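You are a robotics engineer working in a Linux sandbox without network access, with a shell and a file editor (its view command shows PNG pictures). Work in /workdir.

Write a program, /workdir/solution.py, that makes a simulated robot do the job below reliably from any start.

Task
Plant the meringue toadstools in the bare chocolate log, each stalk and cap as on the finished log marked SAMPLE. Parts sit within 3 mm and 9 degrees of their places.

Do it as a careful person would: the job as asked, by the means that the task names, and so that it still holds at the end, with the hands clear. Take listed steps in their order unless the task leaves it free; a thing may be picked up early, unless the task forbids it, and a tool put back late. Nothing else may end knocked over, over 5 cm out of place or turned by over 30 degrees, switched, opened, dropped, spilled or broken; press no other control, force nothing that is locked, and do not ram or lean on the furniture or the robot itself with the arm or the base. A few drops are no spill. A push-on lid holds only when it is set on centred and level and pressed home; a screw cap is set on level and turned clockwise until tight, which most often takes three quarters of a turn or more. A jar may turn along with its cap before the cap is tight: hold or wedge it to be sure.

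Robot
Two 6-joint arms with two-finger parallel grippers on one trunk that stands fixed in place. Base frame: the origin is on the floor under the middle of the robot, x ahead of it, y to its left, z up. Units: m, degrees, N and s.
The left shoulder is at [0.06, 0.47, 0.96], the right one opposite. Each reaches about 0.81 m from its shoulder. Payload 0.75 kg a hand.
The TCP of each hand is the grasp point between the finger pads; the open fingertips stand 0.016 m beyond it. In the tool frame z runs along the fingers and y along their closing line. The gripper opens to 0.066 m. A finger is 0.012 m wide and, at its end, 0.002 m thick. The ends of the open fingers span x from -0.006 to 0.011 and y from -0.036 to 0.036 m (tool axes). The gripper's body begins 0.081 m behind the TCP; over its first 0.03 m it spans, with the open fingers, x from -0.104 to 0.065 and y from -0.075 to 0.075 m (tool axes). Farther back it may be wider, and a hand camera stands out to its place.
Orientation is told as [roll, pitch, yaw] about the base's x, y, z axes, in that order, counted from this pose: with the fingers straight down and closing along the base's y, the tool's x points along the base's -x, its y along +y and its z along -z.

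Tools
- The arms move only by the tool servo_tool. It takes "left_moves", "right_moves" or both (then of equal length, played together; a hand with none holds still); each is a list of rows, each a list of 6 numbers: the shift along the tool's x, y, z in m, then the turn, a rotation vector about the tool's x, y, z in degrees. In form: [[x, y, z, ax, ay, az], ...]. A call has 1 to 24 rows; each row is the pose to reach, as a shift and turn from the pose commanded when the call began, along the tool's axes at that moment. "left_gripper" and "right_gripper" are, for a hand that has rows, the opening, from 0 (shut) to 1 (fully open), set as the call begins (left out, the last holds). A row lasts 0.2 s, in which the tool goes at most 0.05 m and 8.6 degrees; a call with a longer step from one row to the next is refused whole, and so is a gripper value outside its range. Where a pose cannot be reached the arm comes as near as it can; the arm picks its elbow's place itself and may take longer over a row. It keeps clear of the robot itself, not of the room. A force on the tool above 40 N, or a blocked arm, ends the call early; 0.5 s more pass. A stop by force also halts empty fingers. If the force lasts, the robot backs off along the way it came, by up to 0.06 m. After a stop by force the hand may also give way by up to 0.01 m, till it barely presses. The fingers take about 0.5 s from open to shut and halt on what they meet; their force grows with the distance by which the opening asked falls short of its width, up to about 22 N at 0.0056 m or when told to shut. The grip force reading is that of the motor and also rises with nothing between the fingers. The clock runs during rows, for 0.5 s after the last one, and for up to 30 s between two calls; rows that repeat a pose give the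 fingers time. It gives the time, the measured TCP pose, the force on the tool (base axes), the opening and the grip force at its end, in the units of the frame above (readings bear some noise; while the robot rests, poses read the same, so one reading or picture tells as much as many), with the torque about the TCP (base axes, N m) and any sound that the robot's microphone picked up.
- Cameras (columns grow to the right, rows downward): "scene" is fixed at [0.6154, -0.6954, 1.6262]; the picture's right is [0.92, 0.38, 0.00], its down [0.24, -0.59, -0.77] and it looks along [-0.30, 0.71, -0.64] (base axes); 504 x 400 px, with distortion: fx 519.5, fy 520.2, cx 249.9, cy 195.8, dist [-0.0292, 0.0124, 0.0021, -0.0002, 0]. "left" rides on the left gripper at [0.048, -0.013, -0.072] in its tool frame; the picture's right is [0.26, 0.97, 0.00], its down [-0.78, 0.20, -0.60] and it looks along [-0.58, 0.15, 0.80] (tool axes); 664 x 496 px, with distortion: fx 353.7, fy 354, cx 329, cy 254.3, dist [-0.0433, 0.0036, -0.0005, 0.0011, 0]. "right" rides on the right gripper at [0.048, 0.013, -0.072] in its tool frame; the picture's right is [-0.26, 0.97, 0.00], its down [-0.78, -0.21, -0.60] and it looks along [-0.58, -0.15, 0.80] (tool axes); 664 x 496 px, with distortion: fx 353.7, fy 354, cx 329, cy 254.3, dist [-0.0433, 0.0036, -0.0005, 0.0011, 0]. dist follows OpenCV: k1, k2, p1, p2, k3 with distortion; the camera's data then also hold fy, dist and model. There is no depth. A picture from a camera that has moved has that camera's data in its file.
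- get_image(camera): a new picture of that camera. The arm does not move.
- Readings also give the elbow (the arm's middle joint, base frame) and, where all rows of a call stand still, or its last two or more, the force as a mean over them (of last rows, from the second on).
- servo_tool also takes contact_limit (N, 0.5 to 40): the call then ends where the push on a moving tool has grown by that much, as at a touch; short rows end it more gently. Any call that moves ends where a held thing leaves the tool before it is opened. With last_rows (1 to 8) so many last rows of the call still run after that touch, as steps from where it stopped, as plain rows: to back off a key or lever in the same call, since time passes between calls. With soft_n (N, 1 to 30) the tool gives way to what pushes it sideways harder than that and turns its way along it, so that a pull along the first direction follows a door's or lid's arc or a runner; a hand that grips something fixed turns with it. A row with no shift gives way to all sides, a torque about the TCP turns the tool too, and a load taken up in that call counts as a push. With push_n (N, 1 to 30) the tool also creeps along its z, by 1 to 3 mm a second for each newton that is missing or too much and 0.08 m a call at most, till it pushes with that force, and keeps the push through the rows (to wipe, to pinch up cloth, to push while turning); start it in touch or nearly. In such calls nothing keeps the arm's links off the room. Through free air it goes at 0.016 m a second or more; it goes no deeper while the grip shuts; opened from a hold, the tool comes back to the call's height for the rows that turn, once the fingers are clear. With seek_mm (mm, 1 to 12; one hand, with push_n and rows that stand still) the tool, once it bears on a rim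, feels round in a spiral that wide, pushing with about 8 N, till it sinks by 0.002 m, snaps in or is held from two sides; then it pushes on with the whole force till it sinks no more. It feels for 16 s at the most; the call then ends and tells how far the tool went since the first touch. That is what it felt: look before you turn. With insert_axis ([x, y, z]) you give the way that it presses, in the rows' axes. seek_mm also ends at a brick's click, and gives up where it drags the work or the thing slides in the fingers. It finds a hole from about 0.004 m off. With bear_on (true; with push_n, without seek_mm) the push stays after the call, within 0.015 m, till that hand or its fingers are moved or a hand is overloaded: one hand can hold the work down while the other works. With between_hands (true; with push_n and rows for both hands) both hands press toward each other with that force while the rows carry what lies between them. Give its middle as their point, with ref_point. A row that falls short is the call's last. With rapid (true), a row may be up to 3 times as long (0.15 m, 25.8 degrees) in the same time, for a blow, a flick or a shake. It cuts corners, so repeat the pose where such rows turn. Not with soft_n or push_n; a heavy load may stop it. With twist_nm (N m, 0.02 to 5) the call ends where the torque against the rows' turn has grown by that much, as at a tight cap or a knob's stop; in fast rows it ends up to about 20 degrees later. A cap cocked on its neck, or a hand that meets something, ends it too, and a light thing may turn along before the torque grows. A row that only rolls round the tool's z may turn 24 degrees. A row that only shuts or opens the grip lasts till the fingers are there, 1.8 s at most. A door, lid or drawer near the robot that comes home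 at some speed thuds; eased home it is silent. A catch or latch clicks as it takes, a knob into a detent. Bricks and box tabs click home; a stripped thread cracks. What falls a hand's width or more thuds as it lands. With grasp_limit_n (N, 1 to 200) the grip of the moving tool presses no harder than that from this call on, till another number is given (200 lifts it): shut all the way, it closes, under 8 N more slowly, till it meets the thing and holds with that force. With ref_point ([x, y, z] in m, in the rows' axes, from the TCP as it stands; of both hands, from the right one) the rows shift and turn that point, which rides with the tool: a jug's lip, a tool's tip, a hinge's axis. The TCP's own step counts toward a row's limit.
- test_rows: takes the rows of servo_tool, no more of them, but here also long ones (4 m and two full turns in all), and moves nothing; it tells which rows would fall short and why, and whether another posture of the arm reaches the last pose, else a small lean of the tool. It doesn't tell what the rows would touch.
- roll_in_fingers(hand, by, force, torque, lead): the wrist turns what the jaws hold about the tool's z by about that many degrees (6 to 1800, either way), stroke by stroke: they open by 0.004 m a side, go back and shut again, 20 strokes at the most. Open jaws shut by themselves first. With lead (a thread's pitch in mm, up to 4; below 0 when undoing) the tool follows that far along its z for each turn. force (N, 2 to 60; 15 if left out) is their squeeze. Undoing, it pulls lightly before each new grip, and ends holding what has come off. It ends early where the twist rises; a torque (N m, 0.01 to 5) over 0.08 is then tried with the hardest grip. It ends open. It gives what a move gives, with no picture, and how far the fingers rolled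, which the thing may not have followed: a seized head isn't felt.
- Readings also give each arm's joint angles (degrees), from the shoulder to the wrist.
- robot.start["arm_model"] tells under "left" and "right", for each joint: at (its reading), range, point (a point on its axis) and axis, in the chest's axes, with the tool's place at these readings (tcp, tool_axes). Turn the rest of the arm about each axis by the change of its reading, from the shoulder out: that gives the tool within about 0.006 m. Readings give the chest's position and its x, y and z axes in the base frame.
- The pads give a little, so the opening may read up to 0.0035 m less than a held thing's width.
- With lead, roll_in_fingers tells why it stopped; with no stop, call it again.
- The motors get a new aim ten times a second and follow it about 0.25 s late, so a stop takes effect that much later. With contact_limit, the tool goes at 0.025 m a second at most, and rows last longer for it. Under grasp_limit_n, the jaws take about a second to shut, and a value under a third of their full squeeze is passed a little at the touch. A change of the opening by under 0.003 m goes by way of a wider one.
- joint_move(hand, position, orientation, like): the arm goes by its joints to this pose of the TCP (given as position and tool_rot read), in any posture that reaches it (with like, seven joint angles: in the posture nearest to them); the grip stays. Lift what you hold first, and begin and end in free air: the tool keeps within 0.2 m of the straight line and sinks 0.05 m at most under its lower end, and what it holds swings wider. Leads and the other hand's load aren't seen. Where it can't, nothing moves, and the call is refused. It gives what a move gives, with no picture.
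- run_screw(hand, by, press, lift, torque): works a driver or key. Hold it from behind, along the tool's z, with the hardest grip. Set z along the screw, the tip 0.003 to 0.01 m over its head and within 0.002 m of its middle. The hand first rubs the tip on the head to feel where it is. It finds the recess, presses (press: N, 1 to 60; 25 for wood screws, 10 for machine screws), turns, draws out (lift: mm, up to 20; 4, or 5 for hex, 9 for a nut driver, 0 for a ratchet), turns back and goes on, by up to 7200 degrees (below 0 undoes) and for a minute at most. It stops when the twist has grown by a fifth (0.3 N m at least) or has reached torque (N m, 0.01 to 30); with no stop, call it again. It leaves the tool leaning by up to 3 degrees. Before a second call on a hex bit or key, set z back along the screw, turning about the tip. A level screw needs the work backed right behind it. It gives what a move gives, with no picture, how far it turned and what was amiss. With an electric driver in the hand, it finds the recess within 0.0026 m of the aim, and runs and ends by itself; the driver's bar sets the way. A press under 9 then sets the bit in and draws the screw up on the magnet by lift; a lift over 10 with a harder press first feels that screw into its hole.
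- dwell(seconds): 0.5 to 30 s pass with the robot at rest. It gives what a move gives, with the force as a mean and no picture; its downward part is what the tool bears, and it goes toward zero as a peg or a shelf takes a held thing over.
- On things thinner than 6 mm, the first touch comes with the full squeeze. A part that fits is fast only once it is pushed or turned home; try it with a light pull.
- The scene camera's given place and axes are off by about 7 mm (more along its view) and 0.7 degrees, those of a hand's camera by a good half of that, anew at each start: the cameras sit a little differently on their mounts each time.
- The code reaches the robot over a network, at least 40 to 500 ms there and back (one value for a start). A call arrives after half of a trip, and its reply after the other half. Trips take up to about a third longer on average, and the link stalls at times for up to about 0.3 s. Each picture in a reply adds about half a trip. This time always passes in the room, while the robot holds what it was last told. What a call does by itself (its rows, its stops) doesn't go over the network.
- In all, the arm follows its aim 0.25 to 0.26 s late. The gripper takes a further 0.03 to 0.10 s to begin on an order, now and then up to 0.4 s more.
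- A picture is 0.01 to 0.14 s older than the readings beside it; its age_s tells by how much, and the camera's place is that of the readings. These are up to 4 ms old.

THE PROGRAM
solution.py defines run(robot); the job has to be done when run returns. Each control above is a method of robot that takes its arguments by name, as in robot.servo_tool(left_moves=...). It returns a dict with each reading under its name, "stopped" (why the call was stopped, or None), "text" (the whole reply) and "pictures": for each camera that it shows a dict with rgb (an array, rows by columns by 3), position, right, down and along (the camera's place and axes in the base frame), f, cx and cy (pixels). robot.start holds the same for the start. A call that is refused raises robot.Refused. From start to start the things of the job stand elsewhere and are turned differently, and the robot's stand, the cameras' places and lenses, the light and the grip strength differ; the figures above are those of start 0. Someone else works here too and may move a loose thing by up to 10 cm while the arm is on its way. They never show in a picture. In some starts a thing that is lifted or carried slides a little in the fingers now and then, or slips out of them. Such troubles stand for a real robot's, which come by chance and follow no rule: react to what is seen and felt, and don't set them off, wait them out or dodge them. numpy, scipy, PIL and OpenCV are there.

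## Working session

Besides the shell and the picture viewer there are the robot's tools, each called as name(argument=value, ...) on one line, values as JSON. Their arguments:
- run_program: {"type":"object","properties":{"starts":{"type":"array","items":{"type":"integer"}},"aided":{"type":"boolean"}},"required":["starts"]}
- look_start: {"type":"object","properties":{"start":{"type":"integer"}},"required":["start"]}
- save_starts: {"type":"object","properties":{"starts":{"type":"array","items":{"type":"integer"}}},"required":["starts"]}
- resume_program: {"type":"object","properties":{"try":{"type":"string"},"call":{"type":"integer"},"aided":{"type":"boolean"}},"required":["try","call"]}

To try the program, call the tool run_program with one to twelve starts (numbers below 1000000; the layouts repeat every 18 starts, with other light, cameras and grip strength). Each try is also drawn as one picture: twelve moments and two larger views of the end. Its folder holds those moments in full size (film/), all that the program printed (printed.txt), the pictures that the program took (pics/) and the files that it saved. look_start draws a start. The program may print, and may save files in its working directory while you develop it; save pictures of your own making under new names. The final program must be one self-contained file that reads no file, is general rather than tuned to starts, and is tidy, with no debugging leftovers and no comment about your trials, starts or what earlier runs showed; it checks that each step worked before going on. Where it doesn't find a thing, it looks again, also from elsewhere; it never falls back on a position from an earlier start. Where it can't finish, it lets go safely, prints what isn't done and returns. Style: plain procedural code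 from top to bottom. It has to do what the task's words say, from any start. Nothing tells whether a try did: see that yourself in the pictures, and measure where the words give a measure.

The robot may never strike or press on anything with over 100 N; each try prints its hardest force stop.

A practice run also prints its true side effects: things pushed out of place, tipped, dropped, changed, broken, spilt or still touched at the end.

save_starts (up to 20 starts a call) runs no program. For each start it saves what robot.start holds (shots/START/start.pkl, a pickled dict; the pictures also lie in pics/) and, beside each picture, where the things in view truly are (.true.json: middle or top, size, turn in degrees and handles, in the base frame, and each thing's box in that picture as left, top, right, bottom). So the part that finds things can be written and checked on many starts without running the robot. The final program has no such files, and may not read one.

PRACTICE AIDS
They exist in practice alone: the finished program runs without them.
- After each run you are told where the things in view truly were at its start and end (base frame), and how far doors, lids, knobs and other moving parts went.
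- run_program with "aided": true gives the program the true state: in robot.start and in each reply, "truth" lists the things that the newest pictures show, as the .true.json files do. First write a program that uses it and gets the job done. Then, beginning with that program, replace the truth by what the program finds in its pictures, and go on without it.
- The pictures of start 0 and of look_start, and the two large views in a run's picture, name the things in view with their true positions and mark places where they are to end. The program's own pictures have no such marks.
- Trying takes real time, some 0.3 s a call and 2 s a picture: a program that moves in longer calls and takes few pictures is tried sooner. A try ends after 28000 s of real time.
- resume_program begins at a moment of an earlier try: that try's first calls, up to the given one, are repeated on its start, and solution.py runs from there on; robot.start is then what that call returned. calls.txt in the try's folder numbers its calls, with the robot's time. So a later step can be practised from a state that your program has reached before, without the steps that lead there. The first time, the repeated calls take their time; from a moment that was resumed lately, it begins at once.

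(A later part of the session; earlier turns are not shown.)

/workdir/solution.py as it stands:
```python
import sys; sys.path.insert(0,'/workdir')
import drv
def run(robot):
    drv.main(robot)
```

```bash
cd /workdir; cat drv.py
```

```text
"""dev driver: records calls, prints debug lines, saves the job before each move."""
import sys; sys.path.insert(0,'/workdir')
import dev, rec, pickle, time, os, traceback
from dev import *
np.set_printoptions(precision=1,suppress=True,linewidth=200)
R=[None]; LINES=[]
def dbg(*a):
    r=R[0]; n=len(r.log) if hasattr(r,'log') else r.i
    LINES.append('[%d t=%.0f] '%(n,T())+' '.join(str(x) for x in a))
    open('debug.txt','a').write(LINES[-1]+'\n')
def T():
    r=R[0]; L=r.log if hasattr(r,'log') else r.L[:r.i]
    for e in L[::-1]:
        if 't' in e[2]: return e[2]['t']
    return 0
def hook(name,before=None,after=None):
    f=getattr(dev,name)
    def g(*a,**k):
        if before: before(*a,**k)
        t=time.process_time(); r=f(*a,**k)
        if after: after(r,time.process_time()-t,*a,**k)
        return r
    g.__name__=name; setattr(dev,name,g)
def save(job,*a):
    r=R[0]
    if hasattr(r,'log'): pickle.dump({k:v for k,v in job.items() if k!='robot'},open('job_%d.pkl'%(len(r.log)-1),'wb'))
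def showparts(job):
    for p in job['parts']: dbg('   part',p['kind'],middle(p['kind'],p['pose'])*1000,'lean %.0f score %.2f float %.1f'%(lean(p['pose']),p['score'],p['float']*1000))
    dbg('   planted',[s['planted'] for s in job['slots']],'log',job['log'][:3,3]*1000,'level %.1f'%(job['level']*1000))
def showplan(pl,dt,job):
    if pl is None: dbg('no plan (%.0fs)'%dt); return
    p,g=pl['part'],pl['goal']; t=pl['tool']
    dbg('PLAN %s at %s lean %.0f -> %s by %s cost %.1f ease %.0f tilt %.0f open %.0f (%.0fs)'%(p['kind'],middle(p['kind'],p['pose'])*1000,lean(p['pose']),
        'hole %d'%g['slot']['hole'] if g['slot'] else 'spot %s lean %.0f'%(g['pose'][:3,3]*1000,lean(g['pose'])),pl['arm']['hand'],pl['cost'],pl['ease']*1000,np.degrees(np.arccos(-t[2,2])),pl['opening']*1000,dt))
S=np.r_[[1000]*3,[57.3]*3]; EV=[]
def note(tag,**k):
    import copy
    r=R[0]; EV.append(dict(tag=tag,call=(len(r.log) if hasattr(r,'log') else r.i)-1,**copy.deepcopy(k)))
def install():
    dev.print=lambda *a:(print(*a),dbg('PRINT',*a))
    hook('next_plan',save,showplan)
    hook('calibrate',None,lambda r,dt,*a:dbg('calibration %.2f of points %d (%.0fs)'%(r[1],len(r[0]),dt)))
    def loud(name):
        f=getattr(dev,name)
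        def g(*a,**k):
            try: return f(*a,**k)
            except Exception:
                dbg(traceback.format_exc()); raise
        g.__name__=name; setattr(dev,name,g)
    for n in('next_plan','carry_out','look_again','get_to_know','put_back'): loud(n)
    hook('take_stock',None,lambda r,dt,job,v:(dbg('stock (%.0fs)'%dt),showparts(job)))
    hook('in_hand',None,lambda r,dt,v,load,m:(note('in_hand',res=r[0],load=load,who=sys._getframe(2).f_code.co_name),dbg('  in_hand',gap(PINCH,r[0]@inverse(load['gripped'])@PINCH)*S,'score %.2f open %.1f (%.1fs)'%(r[1],v['opening']*1000,dt))))
    hook('locate_goal',None,lambda r,dt,job,v,k,g:(note('goal',res=r,kind=k,goal=g,n=len(v)),dbg('  goal',None if r is None else gap(g['pose'],r)[:3]*1000,'(%.1fs)'%dt)))
    N=[0]
    def cnt():
        r=R[0]; return len(r.log) if hasattr(r,'log') else r.i
    hook('settle',lambda *a:N.__setitem__(0,cnt()),lambda r,dt,robot,arm,goal,p,*a:dbg('  settle',r,'calls',cnt()-N[0],gap(true_tool(arm)@pose(place=p),goal@pose(place=p))*S))
    hook('lower',None,lambda r,dt,job,arm,tool,d:dbg('  lower',r,gap(tool@arm['load']['pose'],true_tool(arm)@arm['load']['pose'])*S,'tilt %.0f'%np.degrees(np.arccos(-tool[2,2]))))
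    hook('lodged',None,lambda r,dt,*a:r and dbg('  lodged',r))
    hook('intruded',None,lambda r,dt,*a:(r or dt>3) and dbg('  intruded',r,'(%.1fs)'%dt))
    hook('pick',None,lambda r,dt,job,pl:dbg('  pick',r,'open %.1f'%(pl['arm']['opening']*1000)))
    hook('confirm',None,lambda r,dt,*a:dbg('  confirm',r))
    def rf(r,dt,views,kind,guess,*a):
        who=sys._getframe(2).f_code.co_name
        if who in('pick','confirm','locate_goal'):
            note(who,res=r,kind=kind,guess=guess,n=len(views))
            dbg('  fit[%s]'%who,kind,(middle(kind,r[0])-middle(kind,guess))*1000,'lean %.1f score %.2f'%(lean(r[0]),r[1]))
    hook('refit',None,rf); hook('at_seat',None,rf)
def inject(count):
    """practice only: let the part fall during some carries"""
    import zlib
    rng=np.random.default_rng(zlib.crc32(os.getcwd().encode())); when=set(rng.choice(11,count,replace=False).tolist()); st={'n':-1,'armed':False}
    d=dev.deliver; f=dev.follow
    def deliver(job,*a):
        st['n']+=1; st['armed']=st['n'] in when; st['job']=job; return d(job,*a)
    def follow(robot,arm,path,learn=True):
        if st['armed'] and arm['load']:
            st['armed']=False; k=int(rng.integers(1,len(path))); f(robot,arm,path[:k],False)
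            dbg('DROP',arm['load']['kind'],'at',true_tool(arm)[:3,3]*1000)
            dev.set_opening(st['job'],arm,0.066); dev.set_opening(st['job'],arm,0); return 'dropped'
        return f(robot,arm,path,learn)
    dev.deliver=deliver; dev.follow=follow
def flipper(count):
    """practice only: turn a held cap over and let it fall where it was"""
    import zlib
    rng=np.random.default_rng(zlib.crc32(os.getcwd().encode())); st={'n':0}; d=dev.deliver
    def deliver(job,arm,goal,ease):
        load=arm['load']
        if load['kind'] in CAPS and st['n']<count and goal['slot']:
            best=(np.inf,None)
            for spot in free_spots(job)[:8]:
                for way in attitudes((105,120,135),30):
                    rest=resting(load['kind'],spot+0.02*UP,way); c,tool=leaving(job,arm,rest,0)
                    c-=lean(rest)/10
                    if tool is not None and c<best[0]: best=(c,tool,rest)
            if best[1] is not None:
                st['n']+=1; tool=best[1]
                dev.follow(job['robot'],arm,route(job,arm,tool,with_load(arm)))
                dbg('FLIP',load['kind'],'at',best[2][:3,3]*1000,'lean %.0f'%lean(best[2]))
                dev.set_opening(job,arm,0.066); dev.glide(job,arm,shifted(tool,0.06*UP)); dev.set_opening(job,arm,0)
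        return d(job,arm,goal,ease)
    dev.deliver=deliver
def shifter(count):
    """practice only: make the program's idea of the bare log wrong, as if it had been moved"""
    import zlib
    rng=np.random.default_rng(zlib.crc32(os.getcwd().encode())+1); when=set(rng.choice(10,count,replace=False).tolist()); st={'n':-1}; d=dev.deliver
    def deliver(job,arm,goal,ease):
        st['n']+=goal['slot'] is not None
        if st['n'] in when and goal['slot']:
            when.discard(st['n']); a=rng.uniform(np.pi/2,3*np.pi/2); r=rng.choice([0.008,0.02,0.05,0.09])
            job['log']=nudged(job['log'],np.r_[r*np.cos(a),r*np.sin(a),0,0,0,rng.uniform(-3,3)*r]); dbg('SHIFT',r*1000,np.degrees(a).round())
            goal=slot_goal(job,goal['slot'],arm['load']['kind'])
        return d(job,arm,goal,ease)
    dev.deliver=deliver
def main(robot,shifts=0,resume=None,drops=0,flips=0,unsure=False):
    robot=R[0]=rec.Rec(robot); install(); t0=time.time()
    if drops: inject(drops)
    if shifts: shifter(shifts)
    if flips: flipper(flips)
    try:
        if resume is None: dev.run(robot)
        else:
            job=pickle.load(open(resume,'rb')); job['robot']=robot; job['sure']&=not unsure; [a.update(parked=a['parked'] and not unsure) for a in job['arms'].values()]; [hold_here(robot,note_readings(a,robot.start if a['hand']+'_position' in robot.start else robot.dwell(seconds=0.5)) or a) for a in job['arms'].values()]; dev.finish(job) if hasattr(dev,'finish') else dev.plant_all(job)
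    except Exception:
        dbg(traceback.format_exc()); raise
    finally:
        robot.save(); pickle.dump(EV,open('events.pkl','wb')); dbg('END real %.0fs cpu %.0fs'%(time.time()-t0,time.process_time())); print(LINES[-1])
```

```bash
cd /workdir; cp solution.py stub_solution.py; cp dev.py solution.py; sed -n 1,520p solution.py
```

```text
"""Plant the meringue toadstools in the bare chocolate log as on the SAMPLE log.

The hands survey the table, calibrate themselves on those pictures and read the sample. Then every
stalk and every cap is found, picked, measured in the fingers, set in its place and checked.
Lengths are in metres, poses are 4x4 matrices in the base frame, q stands for an arm's six motor angles.

The records that are passed around are plain dicts:
  job   all that is known: arms, level (the table's height), boards, log, sample, slots, parts, and
        'sure', which turns False when the table has to be surveyed again
  slot  a hole of the bare log: which stalk and cap belong there, and how many of the two are planted
  part  a loose stalk or cap: its kind and pose
  view  a hand's picture with its camera's pose
  plan  one move: a part, the arm and grip for it, and its goal
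"""
import cv2
import numpy as np
from scipy import ndimage, sparse
from scipy.optimize import linear_sum_assignment
from scipy.sparse.csgraph import connected_components
from scipy.spatial.transform import Rotation

HANDS = ("left", "right")
UP = np.array([0.0, 0.0, 1.0])
FINGERS_DOWN = np.diag([-1.0, 1.0, -1.0])
JOINTS = [0, 1, 3, 4, 5, 6]     # the third of the seven listed joints is fixed
FULL_OPENING = 0.066
UPPER_ARM, FOREARM, CRANK = 0.3059, 0.3, 0.196      # the upper arm is cranked by that angle
STRETCH = 0.597                 # farthest useful distance from shoulder to wrist


# ---------------------------------------------------------------- geometry

def turn(vector):
    return cv2.Rodrigues(np.asarray(vector, float))[0]


def turn_of(matrix):
    return Rotation.from_matrix(matrix[:3, :3]).as_rotvec()


def pose(rotation=np.eye(3), place=(0, 0, 0)):
    result = np.eye(4)
    result[:3, :3], result[:3, 3] = rotation, place
    return result


def inverse(a):
    return pose(a[:3, :3].T, -a[:3, :3].T @ a[:3, 3])


def apply(a, points):
    return np.asarray(points) @ a[:3, :3].T + a[:3, 3]


def nudged(a, step):
    """The pose shifted by step[:3] and turned about its own origin by step[3:], in the outer axes."""
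    return pose(turn(step[3:6]) @ a[:3, :3], a[:3, 3] + step[:3])


def shifted(a, shift):
    return pose(a[:3, :3], a[:3, 3] + shift)


def gap(a, b):
    """The step that takes pose a to pose b."""
    return np.r_[b[:3, 3] - a[:3, 3], turn_of(b[:3, :3] @ a[:3, :3].T)]


def length(v):
    return np.sqrt(np.einsum("...i,...i", v, v))


def unit(v):
    return v / np.maximum(length(v), 1e-12)[..., None]


def cross_matrix(v):
    return np.cross(np.eye(3), np.asarray(v)[..., None, :])


def swing(a, b):
    """The shortest rotation that takes direction a to direction b."""
    axis = np.cross(a, b)
    return turn(unit(axis) * np.arctan2(length(axis), a @ b))


def lean(a):
    """Degrees between a pose's z axis and the vertical."""
    return np.degrees(np.arccos(np.clip(a[2, 2], -1, 1)))


def hand_axes(heading, tilt, spin=0.0):
    """Tool axes with the fingers tilted from straight down toward the heading (degrees)."""
    heading, tilt, spin = np.radians([heading, tilt, spin])
    return turn([0, 0, heading]) @ turn([0, -tilt, 0]) @ FINGERS_DOWN @ turn([0, 0, spin])


# ---------------------------------------------------------------- arms

# By how many degrees a motor's aim has to lead its joint: sag, friction, and their change per metre
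# of reach. These are first guesses; every move refines them.
LEAD_GUESS = [[0, 0.15, 0, 0], [-1.38, 1.14, -3.5, 1.8], [-0.3, 0.35, 0.3, -0.6],
              [0, 0.17, 0, 0], [-0.16, 0.17, -0.7, 0], [0, 0.15, 0, 0]]
LEAD_DOUBT = [[0.05, 0.06, 0.1, 0.1], [0.15, 0.15, 0.8, 0.5], [0.15, 0.15, 0.8, 0.4],
              [0.06, 0.08, 0.2, 0.1], [0.08, 0.1, 0.3, 0.2], [0.05, 0.06, 0.1, 0.1]]


def make_arm(robot, hand):
    """An arm's model. 'errors' holds joint offsets (6), camera mount error (6) and link sag (2)."""
    start = robot.start
    model = start["arm_model"][hand]
    chest = np.array(start["chest position"])
    tool = pose(Rotation.from_matrix(np.transpose(model["tool_axes"])).as_matrix(), model["tcp"] + chest)
    arm = {"hand": hand, "zero": np.radians(model["at"])[JOINTS], "range": np.radians(model["range"])[JOINTS],
           "points": np.array(model["point"])[JOINTS] + chest, "axes": unit(np.array(model["axis"])[JOINTS]),
           "tool": tool, "errors": np.zeros(14), "parked": True, "load": None}
    arm["shoulder"] = arm["points"][1]
    arm["hand_length"] = length(arm["points"][4] - tool[:3, 3])
    arm["mount"] = inverse(tool) @ given_camera(start["pictures"][hand])
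    arm["tool_in_camera"] = inverse(arm["mount"])
    arm["lead"] = np.radians(LEAD_GUESS)
    arm["lead_doubt"] = np.array([np.diag(np.radians(row) ** 2) for row in LEAD_DOUBT])
    note_readings(arm, start)
    hold_here(robot, arm)
    return arm


def chain(arm, q):
    """The tool's pose by the motors' angles, with the joints' axes and points."""
    total, axes, points = np.eye(4), [], []
    for axis, point, angle in zip(arm["axes"], arm["points"], q - arm["zero"]):
        axes.append(total[:3, :3] @ axis)
        points.append(apply(total, point))
        rotation = turn(axis * angle)
        total = total @ pose(rotation, point - rotation @ point)
    return total @ arm["tool"], np.array(axes), np.array(points)


def true_camera(arm, q, errors=None):
    """Where the hand's camera truly is at these motor angles."""
    errors = arm["errors"] if errors is None else errors
    points = chain(arm, q)[2]
    levers = length((points[4] - points[1:3])[:, :2])
    sag = np.r_[0, errors[12:] * levers, 0, 0, 0]
    return chain(arm, q + errors[:6] + sag)[0] @ arm["mount"] @ nudged(np.eye(4), errors[6:12])


def true_tool(arm, q=None):
    return true_camera(arm, arm["q"] if q is None else q) @ arm["tool_in_camera"]


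def joints_for(arm, goal, q, calibrated=True):
    """Motor angles near q that bring the tool to the goal, or None."""
    q = q.copy()
    for _ in range(40):
        tool, axes, points = chain(arm, q)
        miss = gap(true_tool(arm, q) if calibrated else tool, goal)
        if length(miss) < 2e-5:
            return q
        jacobian = np.r_[np.cross(axes, tool[:3, 3] - points).T, axes.T]
        step = np.linalg.solve(jacobian.T @ jacobian + 1e-6 * np.eye(6), jacobian.T @ miss)
        q += step / max(1, np.abs(step).max() / 0.3)
        q[2] = max(q[2], 0.21)
    return None


def rough_posture(arm, goals):
    """Motor angles for many tool poses at once, elbow up, to about a degree; also which ones the joints allow."""
    wrist = goals[:, :3, 3] - arm["hand_length"] * goals[:, :3, 2] - arm["shoulder"]
    span, sense = np.minimum(length(wrist), 0.605), np.sign(arm["axes"][0, 2])
    waist, slant = np.arctan2(wrist[:, 1], wrist[:, 0]), np.arctan2(length(wrist[:, :2]), wrist[:, 2])
    upper = slant - np.arccos((UPPER_ARM ** 2 + span ** 2 - FOREARM ** 2) / (2 * UPPER_ARM * span)) - CRANK
    fore = slant + np.arccos((FOREARM ** 2 + span ** 2 - UPPER_ARM ** 2) / (2 * FOREARM * span))
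    rest = Rotation.from_euler("ZY", np.c_[waist, fore]).as_matrix().transpose(0, 2, 1) @ goals[:, :3, :3]
    roll, twist = np.arctan2(rest[:, 1, 2], rest[:, 0, 2]), np.arctan2(rest[:, 2, 1], -rest[:, 2, 0])
    bend = np.arccos(np.clip(rest[:, 2, 2], -1, 1))
    q = np.c_[sense * waist, upper, fore - upper, sense * roll, bend, sense * twist] - arm["errors"][:6]
    usable = (q > arm["range"][:, 0] + 0.1).all(1) & (q < arm["range"][:, 1] - 0.1).all(1)
    return q, usable & (bend > 0.3)


def posture_for(arm, goal):
    """Motor angles for a tool pose, within the joints' ranges."""
    rough = rough_posture(arm, goal[None])[0][0]
    exact = joints_for(arm, goal, rough)
    return np.clip(rough if exact is None else exact, *(arm["range"] + [0.03, -0.03]).T)


def bearing(arm, place):
    return np.degrees(np.arctan2(place[1] - arm["shoulder"][1], place[0] - arm["shoulder"][0]))


def stretch(arm, goal):
    """The distance from shoulder to wrist at a tool pose."""
    return length(goal[..., :3, 3] - arm["hand_length"] * goal[..., :3, 2] - arm["shoulder"])


def within_reach(arm, goal, limit=STRETCH - 0.007):
    """The goal, drawn level toward the shoulder as far as needed."""
    wrist = goal[:3, 3] - arm["hand_length"] * goal[:3, 2] - arm["shoulder"]
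    excess = length(wrist[:2]) - np.sqrt(limit ** 2 - wrist[2] ** 2)
    return shifted(goal, -max(excess, 0) * np.r_[unit(wrist[:2]), 0])


def note_readings(arm, reply):
    """Take over a reply's readings; the tool's pose tells the motor angles more finely than they are listed."""
    hand = arm["hand"]
    axes = Rotation.from_euler("xyz", reply[hand + "_tool_rot"], degrees=True).as_matrix() @ FINGERS_DOWN
    read = np.radians(reply[hand + "_joint angles"])[JOINTS]
    exact = joints_for(arm, pose(axes, reply[hand + "_position"]), read, calibrated=False)
    arm["q"] = read if exact is None else exact
    arm["opening"] = reply[hand + "_grip_width"]


def lead_terms(arm, q, way):
    reach = length((chain(arm, q)[2][4] - arm["shoulder"])[:2]) - 0.45
    return np.c_[np.ones(6), way, np.full(6, reach), way * reach]


def learn_lead(arm, aim, way, travelled):
    """Kalman step: a joint that was driven one way rests at that edge of its friction band."""
    terms = lead_terms(arm, arm["q"], way)
    stuck = travelled * way < np.radians(0.03)
    seen = aim - arm["q"] + stuck * way * np.radians(0.06)
    for j in np.flatnonzero(way):
        doubt = arm["lead_doubt"][j]
        doubt[0, 0] += np.radians(0.035 + min(0.06, 0.2 * length(travelled))) ** 2
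        doubt[1, 1] += np.radians(0.02) ** 2
        gain = doubt @ terms[j] / (terms[j] @ doubt @ terms[j] + np.radians(0.1) ** 2)
        arm["lead"][j] += gain * np.clip(seen[j] - terms[j] @ arm["lead"][j], -0.02, 0.02)
        doubt -= np.outer(gain, terms[j] @ doubt)


def aim_for(arm, q, way):
    """The motors' aim that drives the joints to q, each the given way."""
    return np.clip(q + (lead_terms(arm, q, way) * arm["lead"]).sum(1), *(arm["range"] + [0.02, -0.02]).T)


def subdivided(arm, before, after):
    """Aims that lead from one to the other in steps short enough for a row."""
    step = gap(chain(arm, before)[0], chain(arm, after)[0])
    if length(step[:3]) < 0.045 and length(step[3:]) < 0.135:
        return [after]
    return subdivided(arm, before, (before + after) / 2) + subdivided(arm, (before + after) / 2, after)


def hold_here(robot, arm):
    """Rows count from the pose last commanded, so command a known one: that which keeps the arm where it is."""
    arm["aim"] = aim_for(arm, arm["q"], np.zeros(6))
    tool = chain(arm, arm["aim"])[0]
    angles = Rotation.from_matrix(tool[:3, :3] @ FINGERS_DOWN).as_euler("xyz", degrees=True)
    try:
        reply = robot.joint_move(hand=arm["hand"], position=tool[:3, 3].tolist(), orientation=angles.tolist(),
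                                 like=np.insert(np.degrees(arm["aim"]), 2, 0).tolist())
        note_readings(arm, reply)
    except robot.Refused as refusal:
        print(arm["hand"], "arm:", refusal)


def send(robot, arm, aims, **options):
    """Send motor aims as rows; returns why the arm stopped, if it did."""
    aims = sum((subdivided(arm, before, after) for before, after in zip([arm["aim"], *aims], aims)), [])
    for first in range(0, len(aims), 24):
        steps = [inverse(chain(arm, arm["aim"])[0]) @ chain(arm, aim)[0] for aim in aims[first:first + 24]]
        rows = [np.r_[step[:3, 3], np.degrees(turn_of(step))].tolist() for step in steps]
        reply = robot.servo_tool(**{arm["hand"] + "_moves": rows}, **options)
        note_readings(arm, reply)
        arm["aim"] = aims[first + len(rows) - 1]
        if reply["stopped"] or "out of reach" in reply["text"] or np.abs(arm["aim"] - arm["q"]).max() > np.radians(10):
            stopped = reply["stopped"] or "it can't follow"
            print(arm["hand"], "arm stopped:", stopped)
            hold_here(robot, arm)
            return stopped
    return None


def follow(robot, arm, path, learn=True):
    """Run through a path of motor angles, each joint led by what its sag and friction need.

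    The last row takes most of the lead for friction off again, as the joints would creep on under it.
    """
    begin = arm["q"].copy()
    anchor, way, aims = begin.copy(), np.zeros(6), []
    for q in path:
        moved = np.abs(q - anchor) > np.radians(0.025)
        way[moved], anchor[moved] = np.sign(q - anchor)[moved], q[moved]
        aims.append(np.where(way == 0, arm["aim"], aim_for(arm, q, way)))
    slack = np.where(way == 0, arm["aim"], aim_for(arm, path[-1], 0.3 * way))
    stopped = send(robot, arm, aims + aims[-1:] * 2 + [slack])
    if learn and not stopped:
        learn_lead(arm, aims[-1], way, arm["q"] - begin)
    return stopped


def eased(distance, step):
    """Fractions of a way, in rows of about that step, slowing toward both ends."""
    count = int(1.5 * distance / step) + 2
    s = np.arange(1, count + 1) / count
    return s * s * (3 - 2 * s)


def sweep_to(arm, q_from, q_to):
    """A path on which all joints turn together."""
    span = gap(chain(arm, q_from)[0], chain(arm, q_to)[0])
    distance = max(length(span[:3]), 0.3 * np.abs(q_to - q_from).max())
    return [q_from + (q_to - q_from) * s for s in eased(distance, 0.036)]


def line_to(arm, q_from, goal, step):
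    """Motor angles along a straight line of the true tool, as far as the arm reaches."""
    here, path = true_tool(arm, q_from), [q_from]
    span = gap(here, goal)
    for s in eased(max(length(span[:3]), step * length(span[3:]) / 0.08), step):
        q = joints_for(arm, within_reach(arm, nudged(here, s * span), STRETCH + 0.004), path[-1])
        path.append(path[-1] if q is None else q)
    return path[1:]


def settle(robot, arm, goal, point, across, along):
    """Trim the tool onto the goal, mostly with the finer wrist joints; what counts is that point of the tool."""
    weights = 1 / np.array([0.0002, 0.0002, 0.0004, 0.012, 0.012, 0.02])
    reluctance = np.diag(1 / np.radians([0.25, 0.5, 0.5, 1, 1, 1]))
    for attempt in range(9):
        miss = gap(true_tool(arm) @ pose(place=point), goal @ pose(place=point))
        slack = 1 + max(attempt - 5, 0) / 3
        if length(miss[:2]) < slack * across and abs(miss[2]) < slack * along and length(miss[3:]) < slack * 0.025:
            return True
        if attempt == 8 or length(miss[:3]) > 0.015 or length(miss[3:]) > 0.12:
            break
        tool, axes, points = chain(arm, arm["q"])
        jacobian = np.r_[np.cross(axes, apply(tool, point) - points).T, axes.T] * weights[:, None]
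        free, demand = np.ones(6, bool), np.r_[miss * weights, np.zeros(6)]
        for _ in range(2):
            step = np.zeros(6)
            step[free] = np.linalg.lstsq(np.r_[jacobian, reluctance][:, free], demand, rcond=None)[0]
            free = np.abs(step) > np.radians(0.05)
        if follow(robot, arm, [arm["q"] + step / 2, arm["q"] + step]):
            return False
    return length(miss[:2]) < 3 * across and abs(miss[2]) < 3.5 * along and length(miss[3:]) < 0.1


def dipped(arm, q, point, height):
    """Motor angles that bring a point of the tool to that height by the shoulder alone, which keeps it in line."""
    q = q.copy()
    for _ in range(3):
        place = apply(true_tool(arm, q), point)
        q[1] += (place[2] - height) / length((place - arm["shoulder"])[:2])
    return q


# ---------------------------------------------------------------- pictures

def given_camera(picture):
    axes = np.c_[picture["right"], picture["down"], picture["along"]]
    return pose(Rotation.from_matrix(axes).as_matrix(), picture["position"])


def take_view(robot, arm):
    picture = robot.get_image(camera=arm["hand"])["pictures"][arm["hand"]]
    return {"arm": arm, "q": arm["q"], "camera": true_camera(arm, arm["q"]), "opening": arm["opening"],
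            "rgb": picture["rgb"], "focal": np.array([picture["f"], picture["fy"]]),
            "centre": np.array([picture["cx"], picture["cy"]]), "dist": np.array(picture["dist"], float)}


def project(view, points):
    """The pixels at which the view shows these points."""
    local = apply(inverse(view["camera"]), points)
    return distorted(view, local[..., :2] / np.maximum(local[..., 2:], 1e-3))


def distorted(view, flat):
    x, y = np.moveaxis(flat, -1, 0)
    k1, k2, p1, p2, k3 = view["dist"]
    r = np.minimum(x * x + y * y, 3.0)
    gain = 1 + r * (k1 + r * (k2 + r * k3))
    bent = np.stack([x * gain + 2 * p1 * x * y + p2 * (r + 2 * x * x),
                     y * gain + p1 * (r + 2 * y * y) + 2 * p2 * x * y], -1)
    return bent * view["focal"] + view["centre"]


def rays(view, pixels):
    """Directions in the camera's axes, scaled to z = 1."""
    bent = (np.asarray(pixels, float).reshape(-1, 1, 2) - view["centre"]) / view["focal"]
    flat = cv2.undistortPoints(bent, np.eye(3), view["dist"]).reshape(-1, 2)
    return np.c_[flat, np.ones(len(flat))]


def sample(image, pixels, outside=0):
    """The image's values at these pixels. Images are kept in few bits; only the patch that is needed is widened."""
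    if not pixels.size:
        return np.zeros(pixels.shape[:-1] + image.shape[2:], np.float32)
    lines = pixels.reshape(-1, *pixels.shape[-2:])
    columns, rows = (np.clip(lines[..., k], -2, image.shape[1 - k] + 1).astype(np.float32) for k in (0, 1))
    left, top = (int(min(max(grid.min(), 0), size - 2)) for grid, size in zip((columns, rows), image.shape[1::-1]))
    patch = image[top:int(rows.max()) + 3, left:int(columns.max()) + 3].astype(np.float32)
    values = cv2.remap(patch, columns - left, rows - top, cv2.INTER_LINEAR, borderValue=(outside,) * 3)
    return values.reshape(pixels.shape[:-1] + image.shape[2:])


# ---------------------------------------------------------------- outlines

def flattened(view, points):
    local = apply(inverse(view["camera"]), points)
    return (local[:, :2] / np.maximum(local[:, 2:], 0.004)).astype(np.float32)


def silhouette(view, pieces, margin=0):
    """Mask of convex solids, each given by its corners, grown by a margin in pixels."""
    mask = np.zeros(view["rgb"].shape[:2], np.uint8)
    for corners in pieces:
        if apply(inverse(view["camera"]), corners)[:, 2].max() < 0.01:
            continue
        hull = cv2.convexHull(flattened(view, corners))[:, 0]
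        rim = hull[:, None] + np.linspace(0, 1, 12)[:, None] * (np.roll(hull, -1, 0) - hull)[:, None]
        rim = [np.int32(np.clip(distorted(view, rim.reshape(-1, 2)), -2e4, 2e4) * 8)]
        cv2.fillPoly(mask, rim, 1, shift=3)
        if margin:
            cv2.polylines(mask, rim, True, 1, 2 * margin, shift=3)
    return mask


def outline(view, pieces, count, cover=()):
    """Points along the joint outline of convex solids, with outward normals square to the line of sight."""
    flats = [flattened(view, corners) for corners in (*pieces, *cover)]
    orders = [cv2.convexHull(flat, returnPoints=False)[:, 0] for flat in flats]
    hulls = [flat[order] for flat, order in zip(flats, orders)]
    spacing = sum(cv2.arcLength(hull, True) for hull in hulls[:len(pieces)]) / count + 1e-6
    points, normals = [], []
    for k, corners in enumerate(pieces):
        ring, flat = corners[np.r_[orders[k], orders[k][0]]], np.r_[hulls[k], hulls[k][:1]]
        way = np.r_[0, np.cumsum(length(np.diff(flat, axis=0)))]
        place = np.interp(np.arange(spacing / 2, way[-1], spacing), way, np.arange(len(way)))
        side = np.minimum(place.astype(int), len(ring) - 2)
        along = ring[side + 1] - ring[side]
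        spots = ring[side] + (place - side)[:, None] * along
        seen = flattened(view, spots)
        free = np.ones(len(spots), bool)
        for hull in hulls[:k] + hulls[k + 1:]:
            sides, offsets = unit(np.roll(hull, -1, 0) - hull), seen[:, None] - hull
            free &= (sides[:, 0] * offsets[..., 1] - sides[:, 1] * offsets[..., 0]).min(1) < -0.002
        points.append(spots[free])
        normals.append(unit(np.cross(along, spots - view["camera"][:3, 3]))[free])
    return np.vstack(points), np.vstack(normals)


def scan(view, image, points, normals, reach):
    """Profiles of an image across an outline, two samples a pixel; also a pixel's size at each point."""
    size = length(points - view["camera"][:3, 3]) / view["focal"][0]
    steps = np.arange(-2 * reach, 2 * reach + 1) / 2
    pixels = project(view, points[:, None] + (size[:, None] * steps)[..., None] * normals[:, None])
    return sample(image, pixels, np.nan), size


def strongest(strength):
    """Where along each profile the strength peaks, in pixels from the middle, and how high."""
    strength = np.nan_to_num(strength)
    rows, best = np.arange(len(strength)), strength[:, 1:-1].argmax(1) + 1
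    before, peak, after = strength[rows, best - 1], strength[rows, best], strength[rows, best + 1]
    between = np.clip(0.5 * (after - before) / np.maximum(2 * peak - before - after, 1e-9), -0.5, 0.5)
    return (best + between - (strength.shape[1] - 1) / 2) / 2, peak


def fit_edges(views, edges, guess, spread, reaches, begin=None):
    """Move a model from the guess, or from begin, until its outline lies on the pictures' edges.

    edges(view, pose, reach) gives points, normals, the edges' offsets in pixels, their weights and a pixel's size.
    spread is the guess's uncertainty. Blur may swell the whole outline a little, which is the seventh unknown.
    Returns the pose and the share of the outline that fits.
    """
    estimate, firmness = guess if begin is None else begin, np.eye(7) / 0.7 ** 2
    firmness[:6, :6] = np.linalg.inv(spread) if spread.ndim == 2 else np.diag(spread ** -2.0)
    for reach in reaches:
        points, normals, offsets, weights, size = map(np.concatenate, zip(*[edges(v, estimate, reach) for v in views]))
        slope = np.c_[normals, np.cross(points - estimate[:3, 3], normals), size] / size[:, None]
        moved, step = np.r_[gap(guess, estimate), 0], np.zeros(7)
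        for scale in np.geomspace(reach / 2, max(0.6, reach / 6), 4):
            trust = weights / (1 + ((offsets - slope @ step) / scale) ** 2) ** 2 / (1.5 * scale) ** 2
            pull = slope.T @ (trust * offsets) - firmness @ moved
            step = np.linalg.solve(slope.T @ (slope * trust[:, None]) + firmness, pull)
        estimate = nudged(estimate, step)
    fitting = weights * (np.abs(offsets - slope @ step) < 1.3)
    return estimate, fitting.sum() / max(len(fitting), 10)


# ---------------------------------------------------------------- fingers

# A finger's wedge and its root in the tool frame (mm), y counted outward from half the opening.
WEDGE = [(8.3, 0, 16), (8.3, 2.3, 16), (-1.4, 0, 15.9), (-1.4, 2.3, 15.9),
         (19.4, 5.2, -38.4), (19.4, 25, -38.4), (-21.4, 5.4, -40), (-21.4, 25, -40)]
ROOT_PROFILE = [(19.4, -38.4), (25.5, -44), (27.5, -50), (26.5, -58), (21, -75), (-27, -75), (-21.4, -40)]
FINGER = [np.array(WEDGE) / 1000, np.array([(x, y, z) for x, z in ROOT_PROFILE for y in (1.3 - z / 10, 25.5)]) / 1000]


def fingers(tool, opening):
    """Both wedges, then both roots."""
    return [apply(tool, (piece + [0, opening / 2, 0]) * [1, side, 1]) for piece in FINGER for side in (1, -1)]


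def finger_mask(view, margin):
    tool = view["camera"] @ view["arm"]["tool_in_camera"]
    return silhouette(view, fingers(tool, view["opening"]), margin)


def calibrate_fingers(arm, views):
    """Find the open fingers in the hand's own pictures, which tells how the camera sits on its mount."""
    view = dict(views[0], camera=np.eye(4))
    grey = np.mean([v["rgb"].mean(2) for v in views], 0).astype(np.float32)
    grey /= np.median(grey)

    def rim(tool):
        pieces = fingers(tool, view["opening"])
        points, normals = outline(view, pieces[:2], 300, pieces[2:])
        near = apply(inverse(tool), points)[:, 2] > -0.025
        return points[near], normals[near]

    def edges(_, tool, reach):
        points, normals = rim(tool)
        profile, size = scan(view, grey, points, normals, reach)
        offsets, peak = strongest(ndimage.gaussian_filter1d(profile, 1.5, order=1))
        return points, normals, offsets, np.clip(peak / 0.03, 0, 1), size
```

run_program(starts=[108,109,110,111,112,113])

```text
start 108: the program ran to its end; ended at 986 s after 460 calls; force stops 0; side effects: none; picture: runs/029_start108/film.png
truly, at the start (base frame, m): bare chocolate log middle [0.49, 0.11, 0.918], turned -90.0 degrees; tall toadstool stalk middle [0.442, -0.139, 0.925], turned 86.0 degrees; red toadstool cap middle [0.372, 0.222, 0.917], turned -54.0 degrees; short toadstool stalk middle [0.397, 0.3, 0.918], turned -73.0 degrees; yellow toadstool cap middle [0.343, -0.181, 0.909], turned 54.0 degrees; tall toadstool stalk middle [0.314, 0.023, 0.933], turned -62.0 degrees; brown toadstool cap middle [0.617, 0.106, 0.909], turned -134.0 degrees; short toadstool stalk middle [0.458, -0.084, 0.918], turned 35.0 degrees; red toadstool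 cap middle [0.285, 0.078, 0.917], turned -123.0 degrees; tall toadstool stalk middle [0.435, -0.048, 0.908], turned 98.0 degrees; yellow toadstool cap middle [0.293, 0.219, 0.917], turned 70.0 degrees; marble meringue board middle [0.331, 0.074, 0.904], turned -86.0 degrees; finished toadstool log middle [0.5, 0.44, 0.941], turned -90.0 degrees; brown food colour cap middle [0.596, -0.463, 0.965], turned -90.0 degrees; brown food colour bottle middle [0.596, -0.463, 0.932], turned -90.0 degrees; squirrel lid middle [0.688, -0.344, 1.018], turned -90.0 degrees
truly, at the end (base frame, m): bare chocolate log middle [0.49, 0.11, 0.918], turned -90.0 degrees; tall toadstool stalk middle [0.498, 0.014, 0.947], turned 76.0 degrees; red toadstool cap middle [0.481, 0.062, 0.959], turned -83.0 degrees; yellow toadstool cap middle [0.498, 0.015, 0.973], turned 54.0 degrees; tall toadstool stalk middle [0.497, 0.206, 0.947], turned -33.0 degrees; brown toadstool cap middle [0.497, 0.111, 0.973], turned -125.0 degrees; red toadstool cap middle [0.497, 0.205, 0.973], turned -113.0 degrees; tall toadstool stalk middle [0.497, 0.11, 0.947], turned 16.0 degrees; yellow toadstool cap middle [0.481, 0.158, 0.959], turned 100.0 degrees; finished toadstool log middle [0.5, 0.44, 0.941], turned -90.0 degrees; brown food colour cap middle [0.596, -0.463, 0.965], turned -90.0 degrees; brown food colour bottle middle [0.596, -0.463, 0.932], turned -90.0 degrees
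sample: yellow on tall, red on short, brown on tall, yellow on short, red on tall
yellow cap: it didn't stay where it was put
all toadstools are planted as on the sample

start 109: the program ran to its end; ended at 810 s after 331 calls; force stops 0; side effects: none; picture: runs/029_start109/film.png
truly, at the start (base frame, m): bare chocolate log middle [0.49, 0.01, 0.918], turned -90.0 degrees; tall toadstool stalk middle [0.321, -0.232, 0.925], turned 131.0 degrees; red toadstool cap middle [0.513, -0.225, 0.909], turned 160.0 degrees; short toadstool stalk middle [0.246, -0.006, 0.918], turned -119.0 degrees; yellow toadstool cap middle [0.358, -0.031, 0.917], turned -162.0 degrees; tall toadstool stalk middle [0.33, 0.235, 0.925], turned 153.0 degrees; brown toadstool cap middle [0.364, 0.071, 0.917], turned 76.0 degrees; short toadstool stalk middle [0.588, 0.012, 0.918], turned -37.0 degrees; red toadstool cap middle [0.295, 0.307, 0.909], turned 129.0 degrees; tall toadstool stalk middle [0.3, -0.102, 0.933], turned 158.0 degrees; yellow toadstool cap middle [0.396, 0.213, 0.909], turned 160.0 degrees; marble meringue board middle [0.335, -0.01, 0.904], turned -90.0 degrees; finished toadstool log middle [0.5, 0.34, 0.941], turned -90.0 degrees
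truly, at the end (base frame, m): bare chocolate log middle [0.49, 0.01, 0.918], turned -90.0 degrees; tall toadstool stalk middle [0.498, -0.086, 0.947], turned 141.0 degrees; red toadstool cap middle [0.481, -0.038, 0.959], turned 140.0 degrees; short toadstool stalk middle [0.483, 0.058, 0.94], turned -98.0 degrees; yellow toadstool cap middle [0.498, -0.086, 0.973], turned 178.0 degrees; tall toadstool stalk middle [0.497, 0.106, 0.947], turned 154.0 degrees; brown toadstool cap middle [0.497, 0.01, 0.973], turned 46.0 degrees; short toadstool stalk middle [0.482, -0.038, 0.94], turned -36.0 degrees; red toadstool cap middle [0.497, 0.106, 0.973], turned 120.0 degrees; tall toadstool stalk middle [0.498, 0.01, 0.947], turned 176.0 degrees; yellow toadstool cap middle [0.482, 0.058, 0.959], turned -179.0 degrees; finished toadstool log middle [0.5, 0.34, 0.941], turned -90.0 degrees; brown food colour cap middle [0.596, -0.563, 0.965], turned -90.0 degrees; brown food colour bottle middle [0.596, -0.563, 0.932], turned -90.0 degrees
sample: yellow on tall, red on short, brown on tall, yellow on short, red on tall
all toadstools are planted as on the sample

start 110: the program ran to its end; ended at 923 s after 427 calls; force stops 0; side effects: none; picture: runs/029_start110/film.png
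truly, at the start (base frame, m): bare chocolate log middle [0.54, 0.11, 0.918], turned -90.0 degrees; tall toadstool stalk middle [0.352, -0.126, 0.908], turned -176.0 degrees; red toadstool cap middle [0.326, 0.094, 0.917], turned -105.0 degrees; short toadstool stalk middle [0.434, 0.191, 0.926], turned 38.0 degrees; yellow toadstool cap middle [0.429, 0.111, 0.917], turned 160.0 degrees; tall toadstool stalk middle [0.63, 0.122, 0.925], turned 99.0 degrees; brown toadstool cap middle [0.411, 0.405, 0.909], turned -11.0 degrees; short toadstool stalk middle [0.43, 0.055, 0.926], turned 157.0 degrees; red toadstool cap middle [0.443, 0.254, 0.917], turned -23.0 degrees; tall toadstool stalk middle [0.397, -0.127, 0.908], turned -5.0 degrees; yellow toadstool cap middle [0.325, -0.033, 0.917], turned 143.0 degrees; marble meringue board middle [0.385, 0.09, 0.904], turned -90.0 degrees; finished toadstool log middle [0.55, 0.44, 0.941], turned -90.0 degrees; brown food colour cap middle [0.646, -0.463, 0.965], turned -90.0 degrees; brown food colour bottle middle [0.646, -0.463, 0.932], turned -90.0 degrees
truly, at the end (base frame, m): bare chocolate log middle [0.54, 0.11, 0.918], turned -90.0 degrees; tall toadstool stalk middle [0.548, 0.014, 0.947], turned -115.0 degrees; red toadstool cap middle [0.532, 0.062, 0.959], turned -95.0 degrees; yellow toadstool cap middle [0.548, 0.014, 0.973], turned 168.0 degrees; tall toadstool stalk middle [0.547, 0.206, 0.947], turned 139.0 degrees; brown toadstool cap middle [0.548, 0.11, 0.973], turned -62.0 degrees; short toadstool stalk middle [0.532, 0.062, 0.94], turned 168.0 degrees; red toadstool cap middle [0.547, 0.206, 0.973], turned -43.0 degrees; tall toadstool stalk middle [0.548, 0.11, 0.947], turned 136.0 degrees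; yellow toadstool cap middle [0.531, 0.158, 0.959], turned 173.0 degrees; finished toadstool log middle [0.55, 0.44, 0.941], turned -90.0 degrees; brown food colour cap middle [0.646, -0.463, 0.965], turned -90.0 degrees
sample: yellow on tall, red on short, brown on tall, yellow on short, red on tall
yellow cap: things have been moved
all toadstools are planted as on the sample

start 111: the program ran to its end; ended at 1057 s after 462 calls; force stops 0; side effects: none; picture: runs/029_start111/film.png
truly, at the start (base frame, m): bare chocolate log middle [0.578, 0.098, 0.918], turned 75.0 degrees; tall toadstool stalk middle [0.475, -0.161, 0.925], turned -126.0 degrees; red toadstool cap middle [0.313, -0.02, 0.917], turned -47.0 degrees; short toadstool stalk middle [0.277, 0.071, 0.926], turned -152.0 degrees; yellow toadstool cap middle [0.285, -0.165, 0.909], turned -13.0 degrees; tall toadstool stalk middle [0.394, 0.319, 0.925], turned 82.0 degrees; brown toadstool cap middle [0.281, 0.17, 0.917], turned -124.0 degrees; short toadstool stalk middle [0.446, 0.091, 0.918], turned -159.0 degrees; red toadstool cap middle [0.443, 0.157, 0.909], turned 132.0 degrees; tall toadstool stalk middle [0.355, 0.352, 0.925], turned 157.0 degrees; yellow toadstool cap middle [0.435, -0.02, 0.909], turned 98.0 degrees; marble meringue board middle [0.335, 0.09, 0.904], turned -90.0 degrees; finished toadstool log middle [0.5, 0.44, 0.941], turned -90.0 degrees
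truly, at the end (base frame, m): bare chocolate log middle [0.578, 0.098, 0.918], turned 75.0 degrees; tall toadstool stalk middle [0.546, 0.007, 0.947], turned -156.0 degrees; red toadstool cap middle [0.546, 0.007, 0.973], turned -57.0 degrees; short toadstool stalk middle [0.598, 0.143, 0.94], turned -132.0 degrees; yellow toadstool cap middle [0.574, 0.049, 0.959], turned -11.0 degrees; tall toadstool stalk middle [0.594, 0.193, 0.947], turned 92.0 degrees; brown toadstool cap middle [0.57, 0.1, 0.973], turned -134.0 degrees; short toadstool stalk middle [0.574, 0.049, 0.94], turned -129.0 degrees; red toadstool cap middle [0.598, 0.143, 0.959], turned 102.0 degrees; tall toadstool stalk middle [0.57, 0.1, 0.947], turned 157.0 degrees; yellow toadstool cap middle [0.594, 0.192, 0.973], turned 118.0 degrees; finished toadstool log middle [0.5, 0.44, 0.941], turned -90.0 degrees
sample: yellow on tall, red on short, brown on tall, yellow on short, red on tall
tall stalk: things have been moved
yellow cap: things have been moved
all toadstools are planted as on the sample

start 112: the program ran to its end; ended at 999 s after 438 calls; force stops 0; side effects: none; picture: runs/029_start112/film.png
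truly, at the start (base frame, m): bare chocolate log middle [0.558, -0.094, 0.918], turned -61.0 degrees; tall toadstool stalk middle [0.347, 0.211, 0.925], turned 113.0 degrees; red toadstool cap middle [0.354, -0.02, 0.917], turned -180.0 degrees; short toadstool stalk middle [0.432, -0.02, 0.909], turned -94.0 degrees; yellow toadstool cap middle [0.374, -0.211, 0.917], turned 103.0 degrees; tall toadstool stalk middle [0.302, 0.228, 0.925], turned 83.0 degrees; brown toadstool cap middle [0.346, -0.147, 0.917], turned -9.0 degrees; short toadstool stalk middle [0.431, 0.039, 0.909], turned 90.0 degrees; red toadstool cap middle [0.396, 0.135, 0.917], turned 107.0 degrees; tall toadstool stalk middle [0.35, -0.31, 0.925], turned -70.0 degrees; yellow toadstool cap middle [0.264, -0.124, 0.913], turned -81.0 degrees; marble meringue board middle [0.342, -0.044, 0.904], turned -90.0 degrees; finished toadstool log middle [0.5, 0.29, 0.941], turned -90.0 degrees
truly, at the end (base frame, m): bare chocolate log middle [0.558, -0.094, 0.918], turned -61.0 degrees; tall toadstool stalk middle [0.611, -0.174, 0.947], turned 105.0 degrees; red toadstool cap middle [0.574, -0.14, 0.959], turned 150.0 degrees; short toadstool stalk middle [0.527, -0.055, 0.94], turned -35.0 degrees; yellow toadstool cap middle [0.528, -0.055, 0.959], turned 84.0 degrees; tall toadstool stalk middle [0.518, -0.005, 0.947], turned 53.0 degrees; brown toadstool cap middle [0.566, -0.089, 0.973], turned 12.0 degrees; short toadstool stalk middle [0.574, -0.14, 0.94], turned 75.0 degrees; red toadstool cap middle [0.519, -0.005, 0.973], turned 107.0 degrees; tall toadstool stalk middle [0.565, -0.09, 0.947], turned -90.0 degrees; yellow toadstool cap middle [0.612, -0.173, 0.973], turned -153.0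 degrees; brown food colour cap middle [0.595, -0.613, 0.965], turned -90.0 degrees; finished toadstool log middle [0.5, 0.29, 0.941], turned -90.0 degrees; brown food colour bottle middle [0.595, -0.613, 0.932], turned -90.0 degrees
sample: yellow on tall, red on short, brown on tall, yellow on short, red on tall
all toadstools are planted as on the sample

start 113: the program ran to its end; ended at 894 s after 379 calls; force stops 0; side effects: none; picture: runs/029_start113/film.png
truly, at the start (base frame, m): bare chocolate log middle [0.531, -0.045, 0.918], turned -85.0 degrees; tall toadstool stalk middle [0.328, -0.086, 0.933], turned 20.0 degrees; red toadstool cap middle [0.375, 0.033, 0.917], turned -175.0 degrees; short toadstool stalk middle [0.395, 0.15, 0.908], turned 13.0 degrees; yellow toadstool cap middle [0.312, 0.008, 0.914], turned -173.0 degrees; tall toadstool stalk middle [0.309, -0.035, 0.925], turned -21.0 degrees; brown toadstool cap middle [0.425, 0.184, 0.909], turned 110.0 degrees; short toadstool stalk middle [0.388, -0.271, 0.918], turned 153.0 degrees; red toadstool cap middle [0.419, 0.266, 0.909], turned -104.0 degrees; tall toadstool stalk middle [0.312, -0.138, 0.925], turned -73.0 degrees; yellow toadstool cap middle [0.506, -0.291, 0.909], turned -120.0 degrees; marble meringue board middle [0.385, -0.06, 0.904], turned -90.0 degrees; finished toadstool log middle [0.55, 0.29, 0.941], turned -90.0 degrees
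truly, at the end (base frame, m): bare chocolate log middle [0.531, -0.045, 0.918], turned -85.0 degrees; tall toadstool stalk middle [0.54, -0.044, 0.947], turned -8.0 degrees; red toadstool cap middle [0.527, -0.093, 0.959], turned 164.0 degrees; short toadstool stalk middle [0.519, 0.003, 0.94], turned -153.0 degrees; yellow toadstool cap middle [0.519, 0.003, 0.959], turned 87.0 degrees; tall toadstool stalk middle [0.53, 0.051, 0.947], turned 9.0 degrees; brown toadstool cap middle [0.54, -0.044, 0.973], turned 60.0 degrees; short toadstool stalk middle [0.527, -0.093, 0.94], turned 163.0 degrees; red toadstool cap middle [0.531, 0.051, 0.973], turned -144.0 degrees; tall toadstool stalk middle [0.547, -0.141, 0.947], turned -84.0 degrees; yellow toadstool cap middle [0.547, -0.14, 0.973], turned -100.0 degrees; finished toadstool log middle [0.55, 0.29, 0.941], turned -90.0 degrees; brown food colour cap middle [0.645, -0.613, 0.965], turned -90.0 degrees
sample: yellow on tall, red on short, brown on tall, yellow on short, red on tall
all toadstools are planted as on the sample
```

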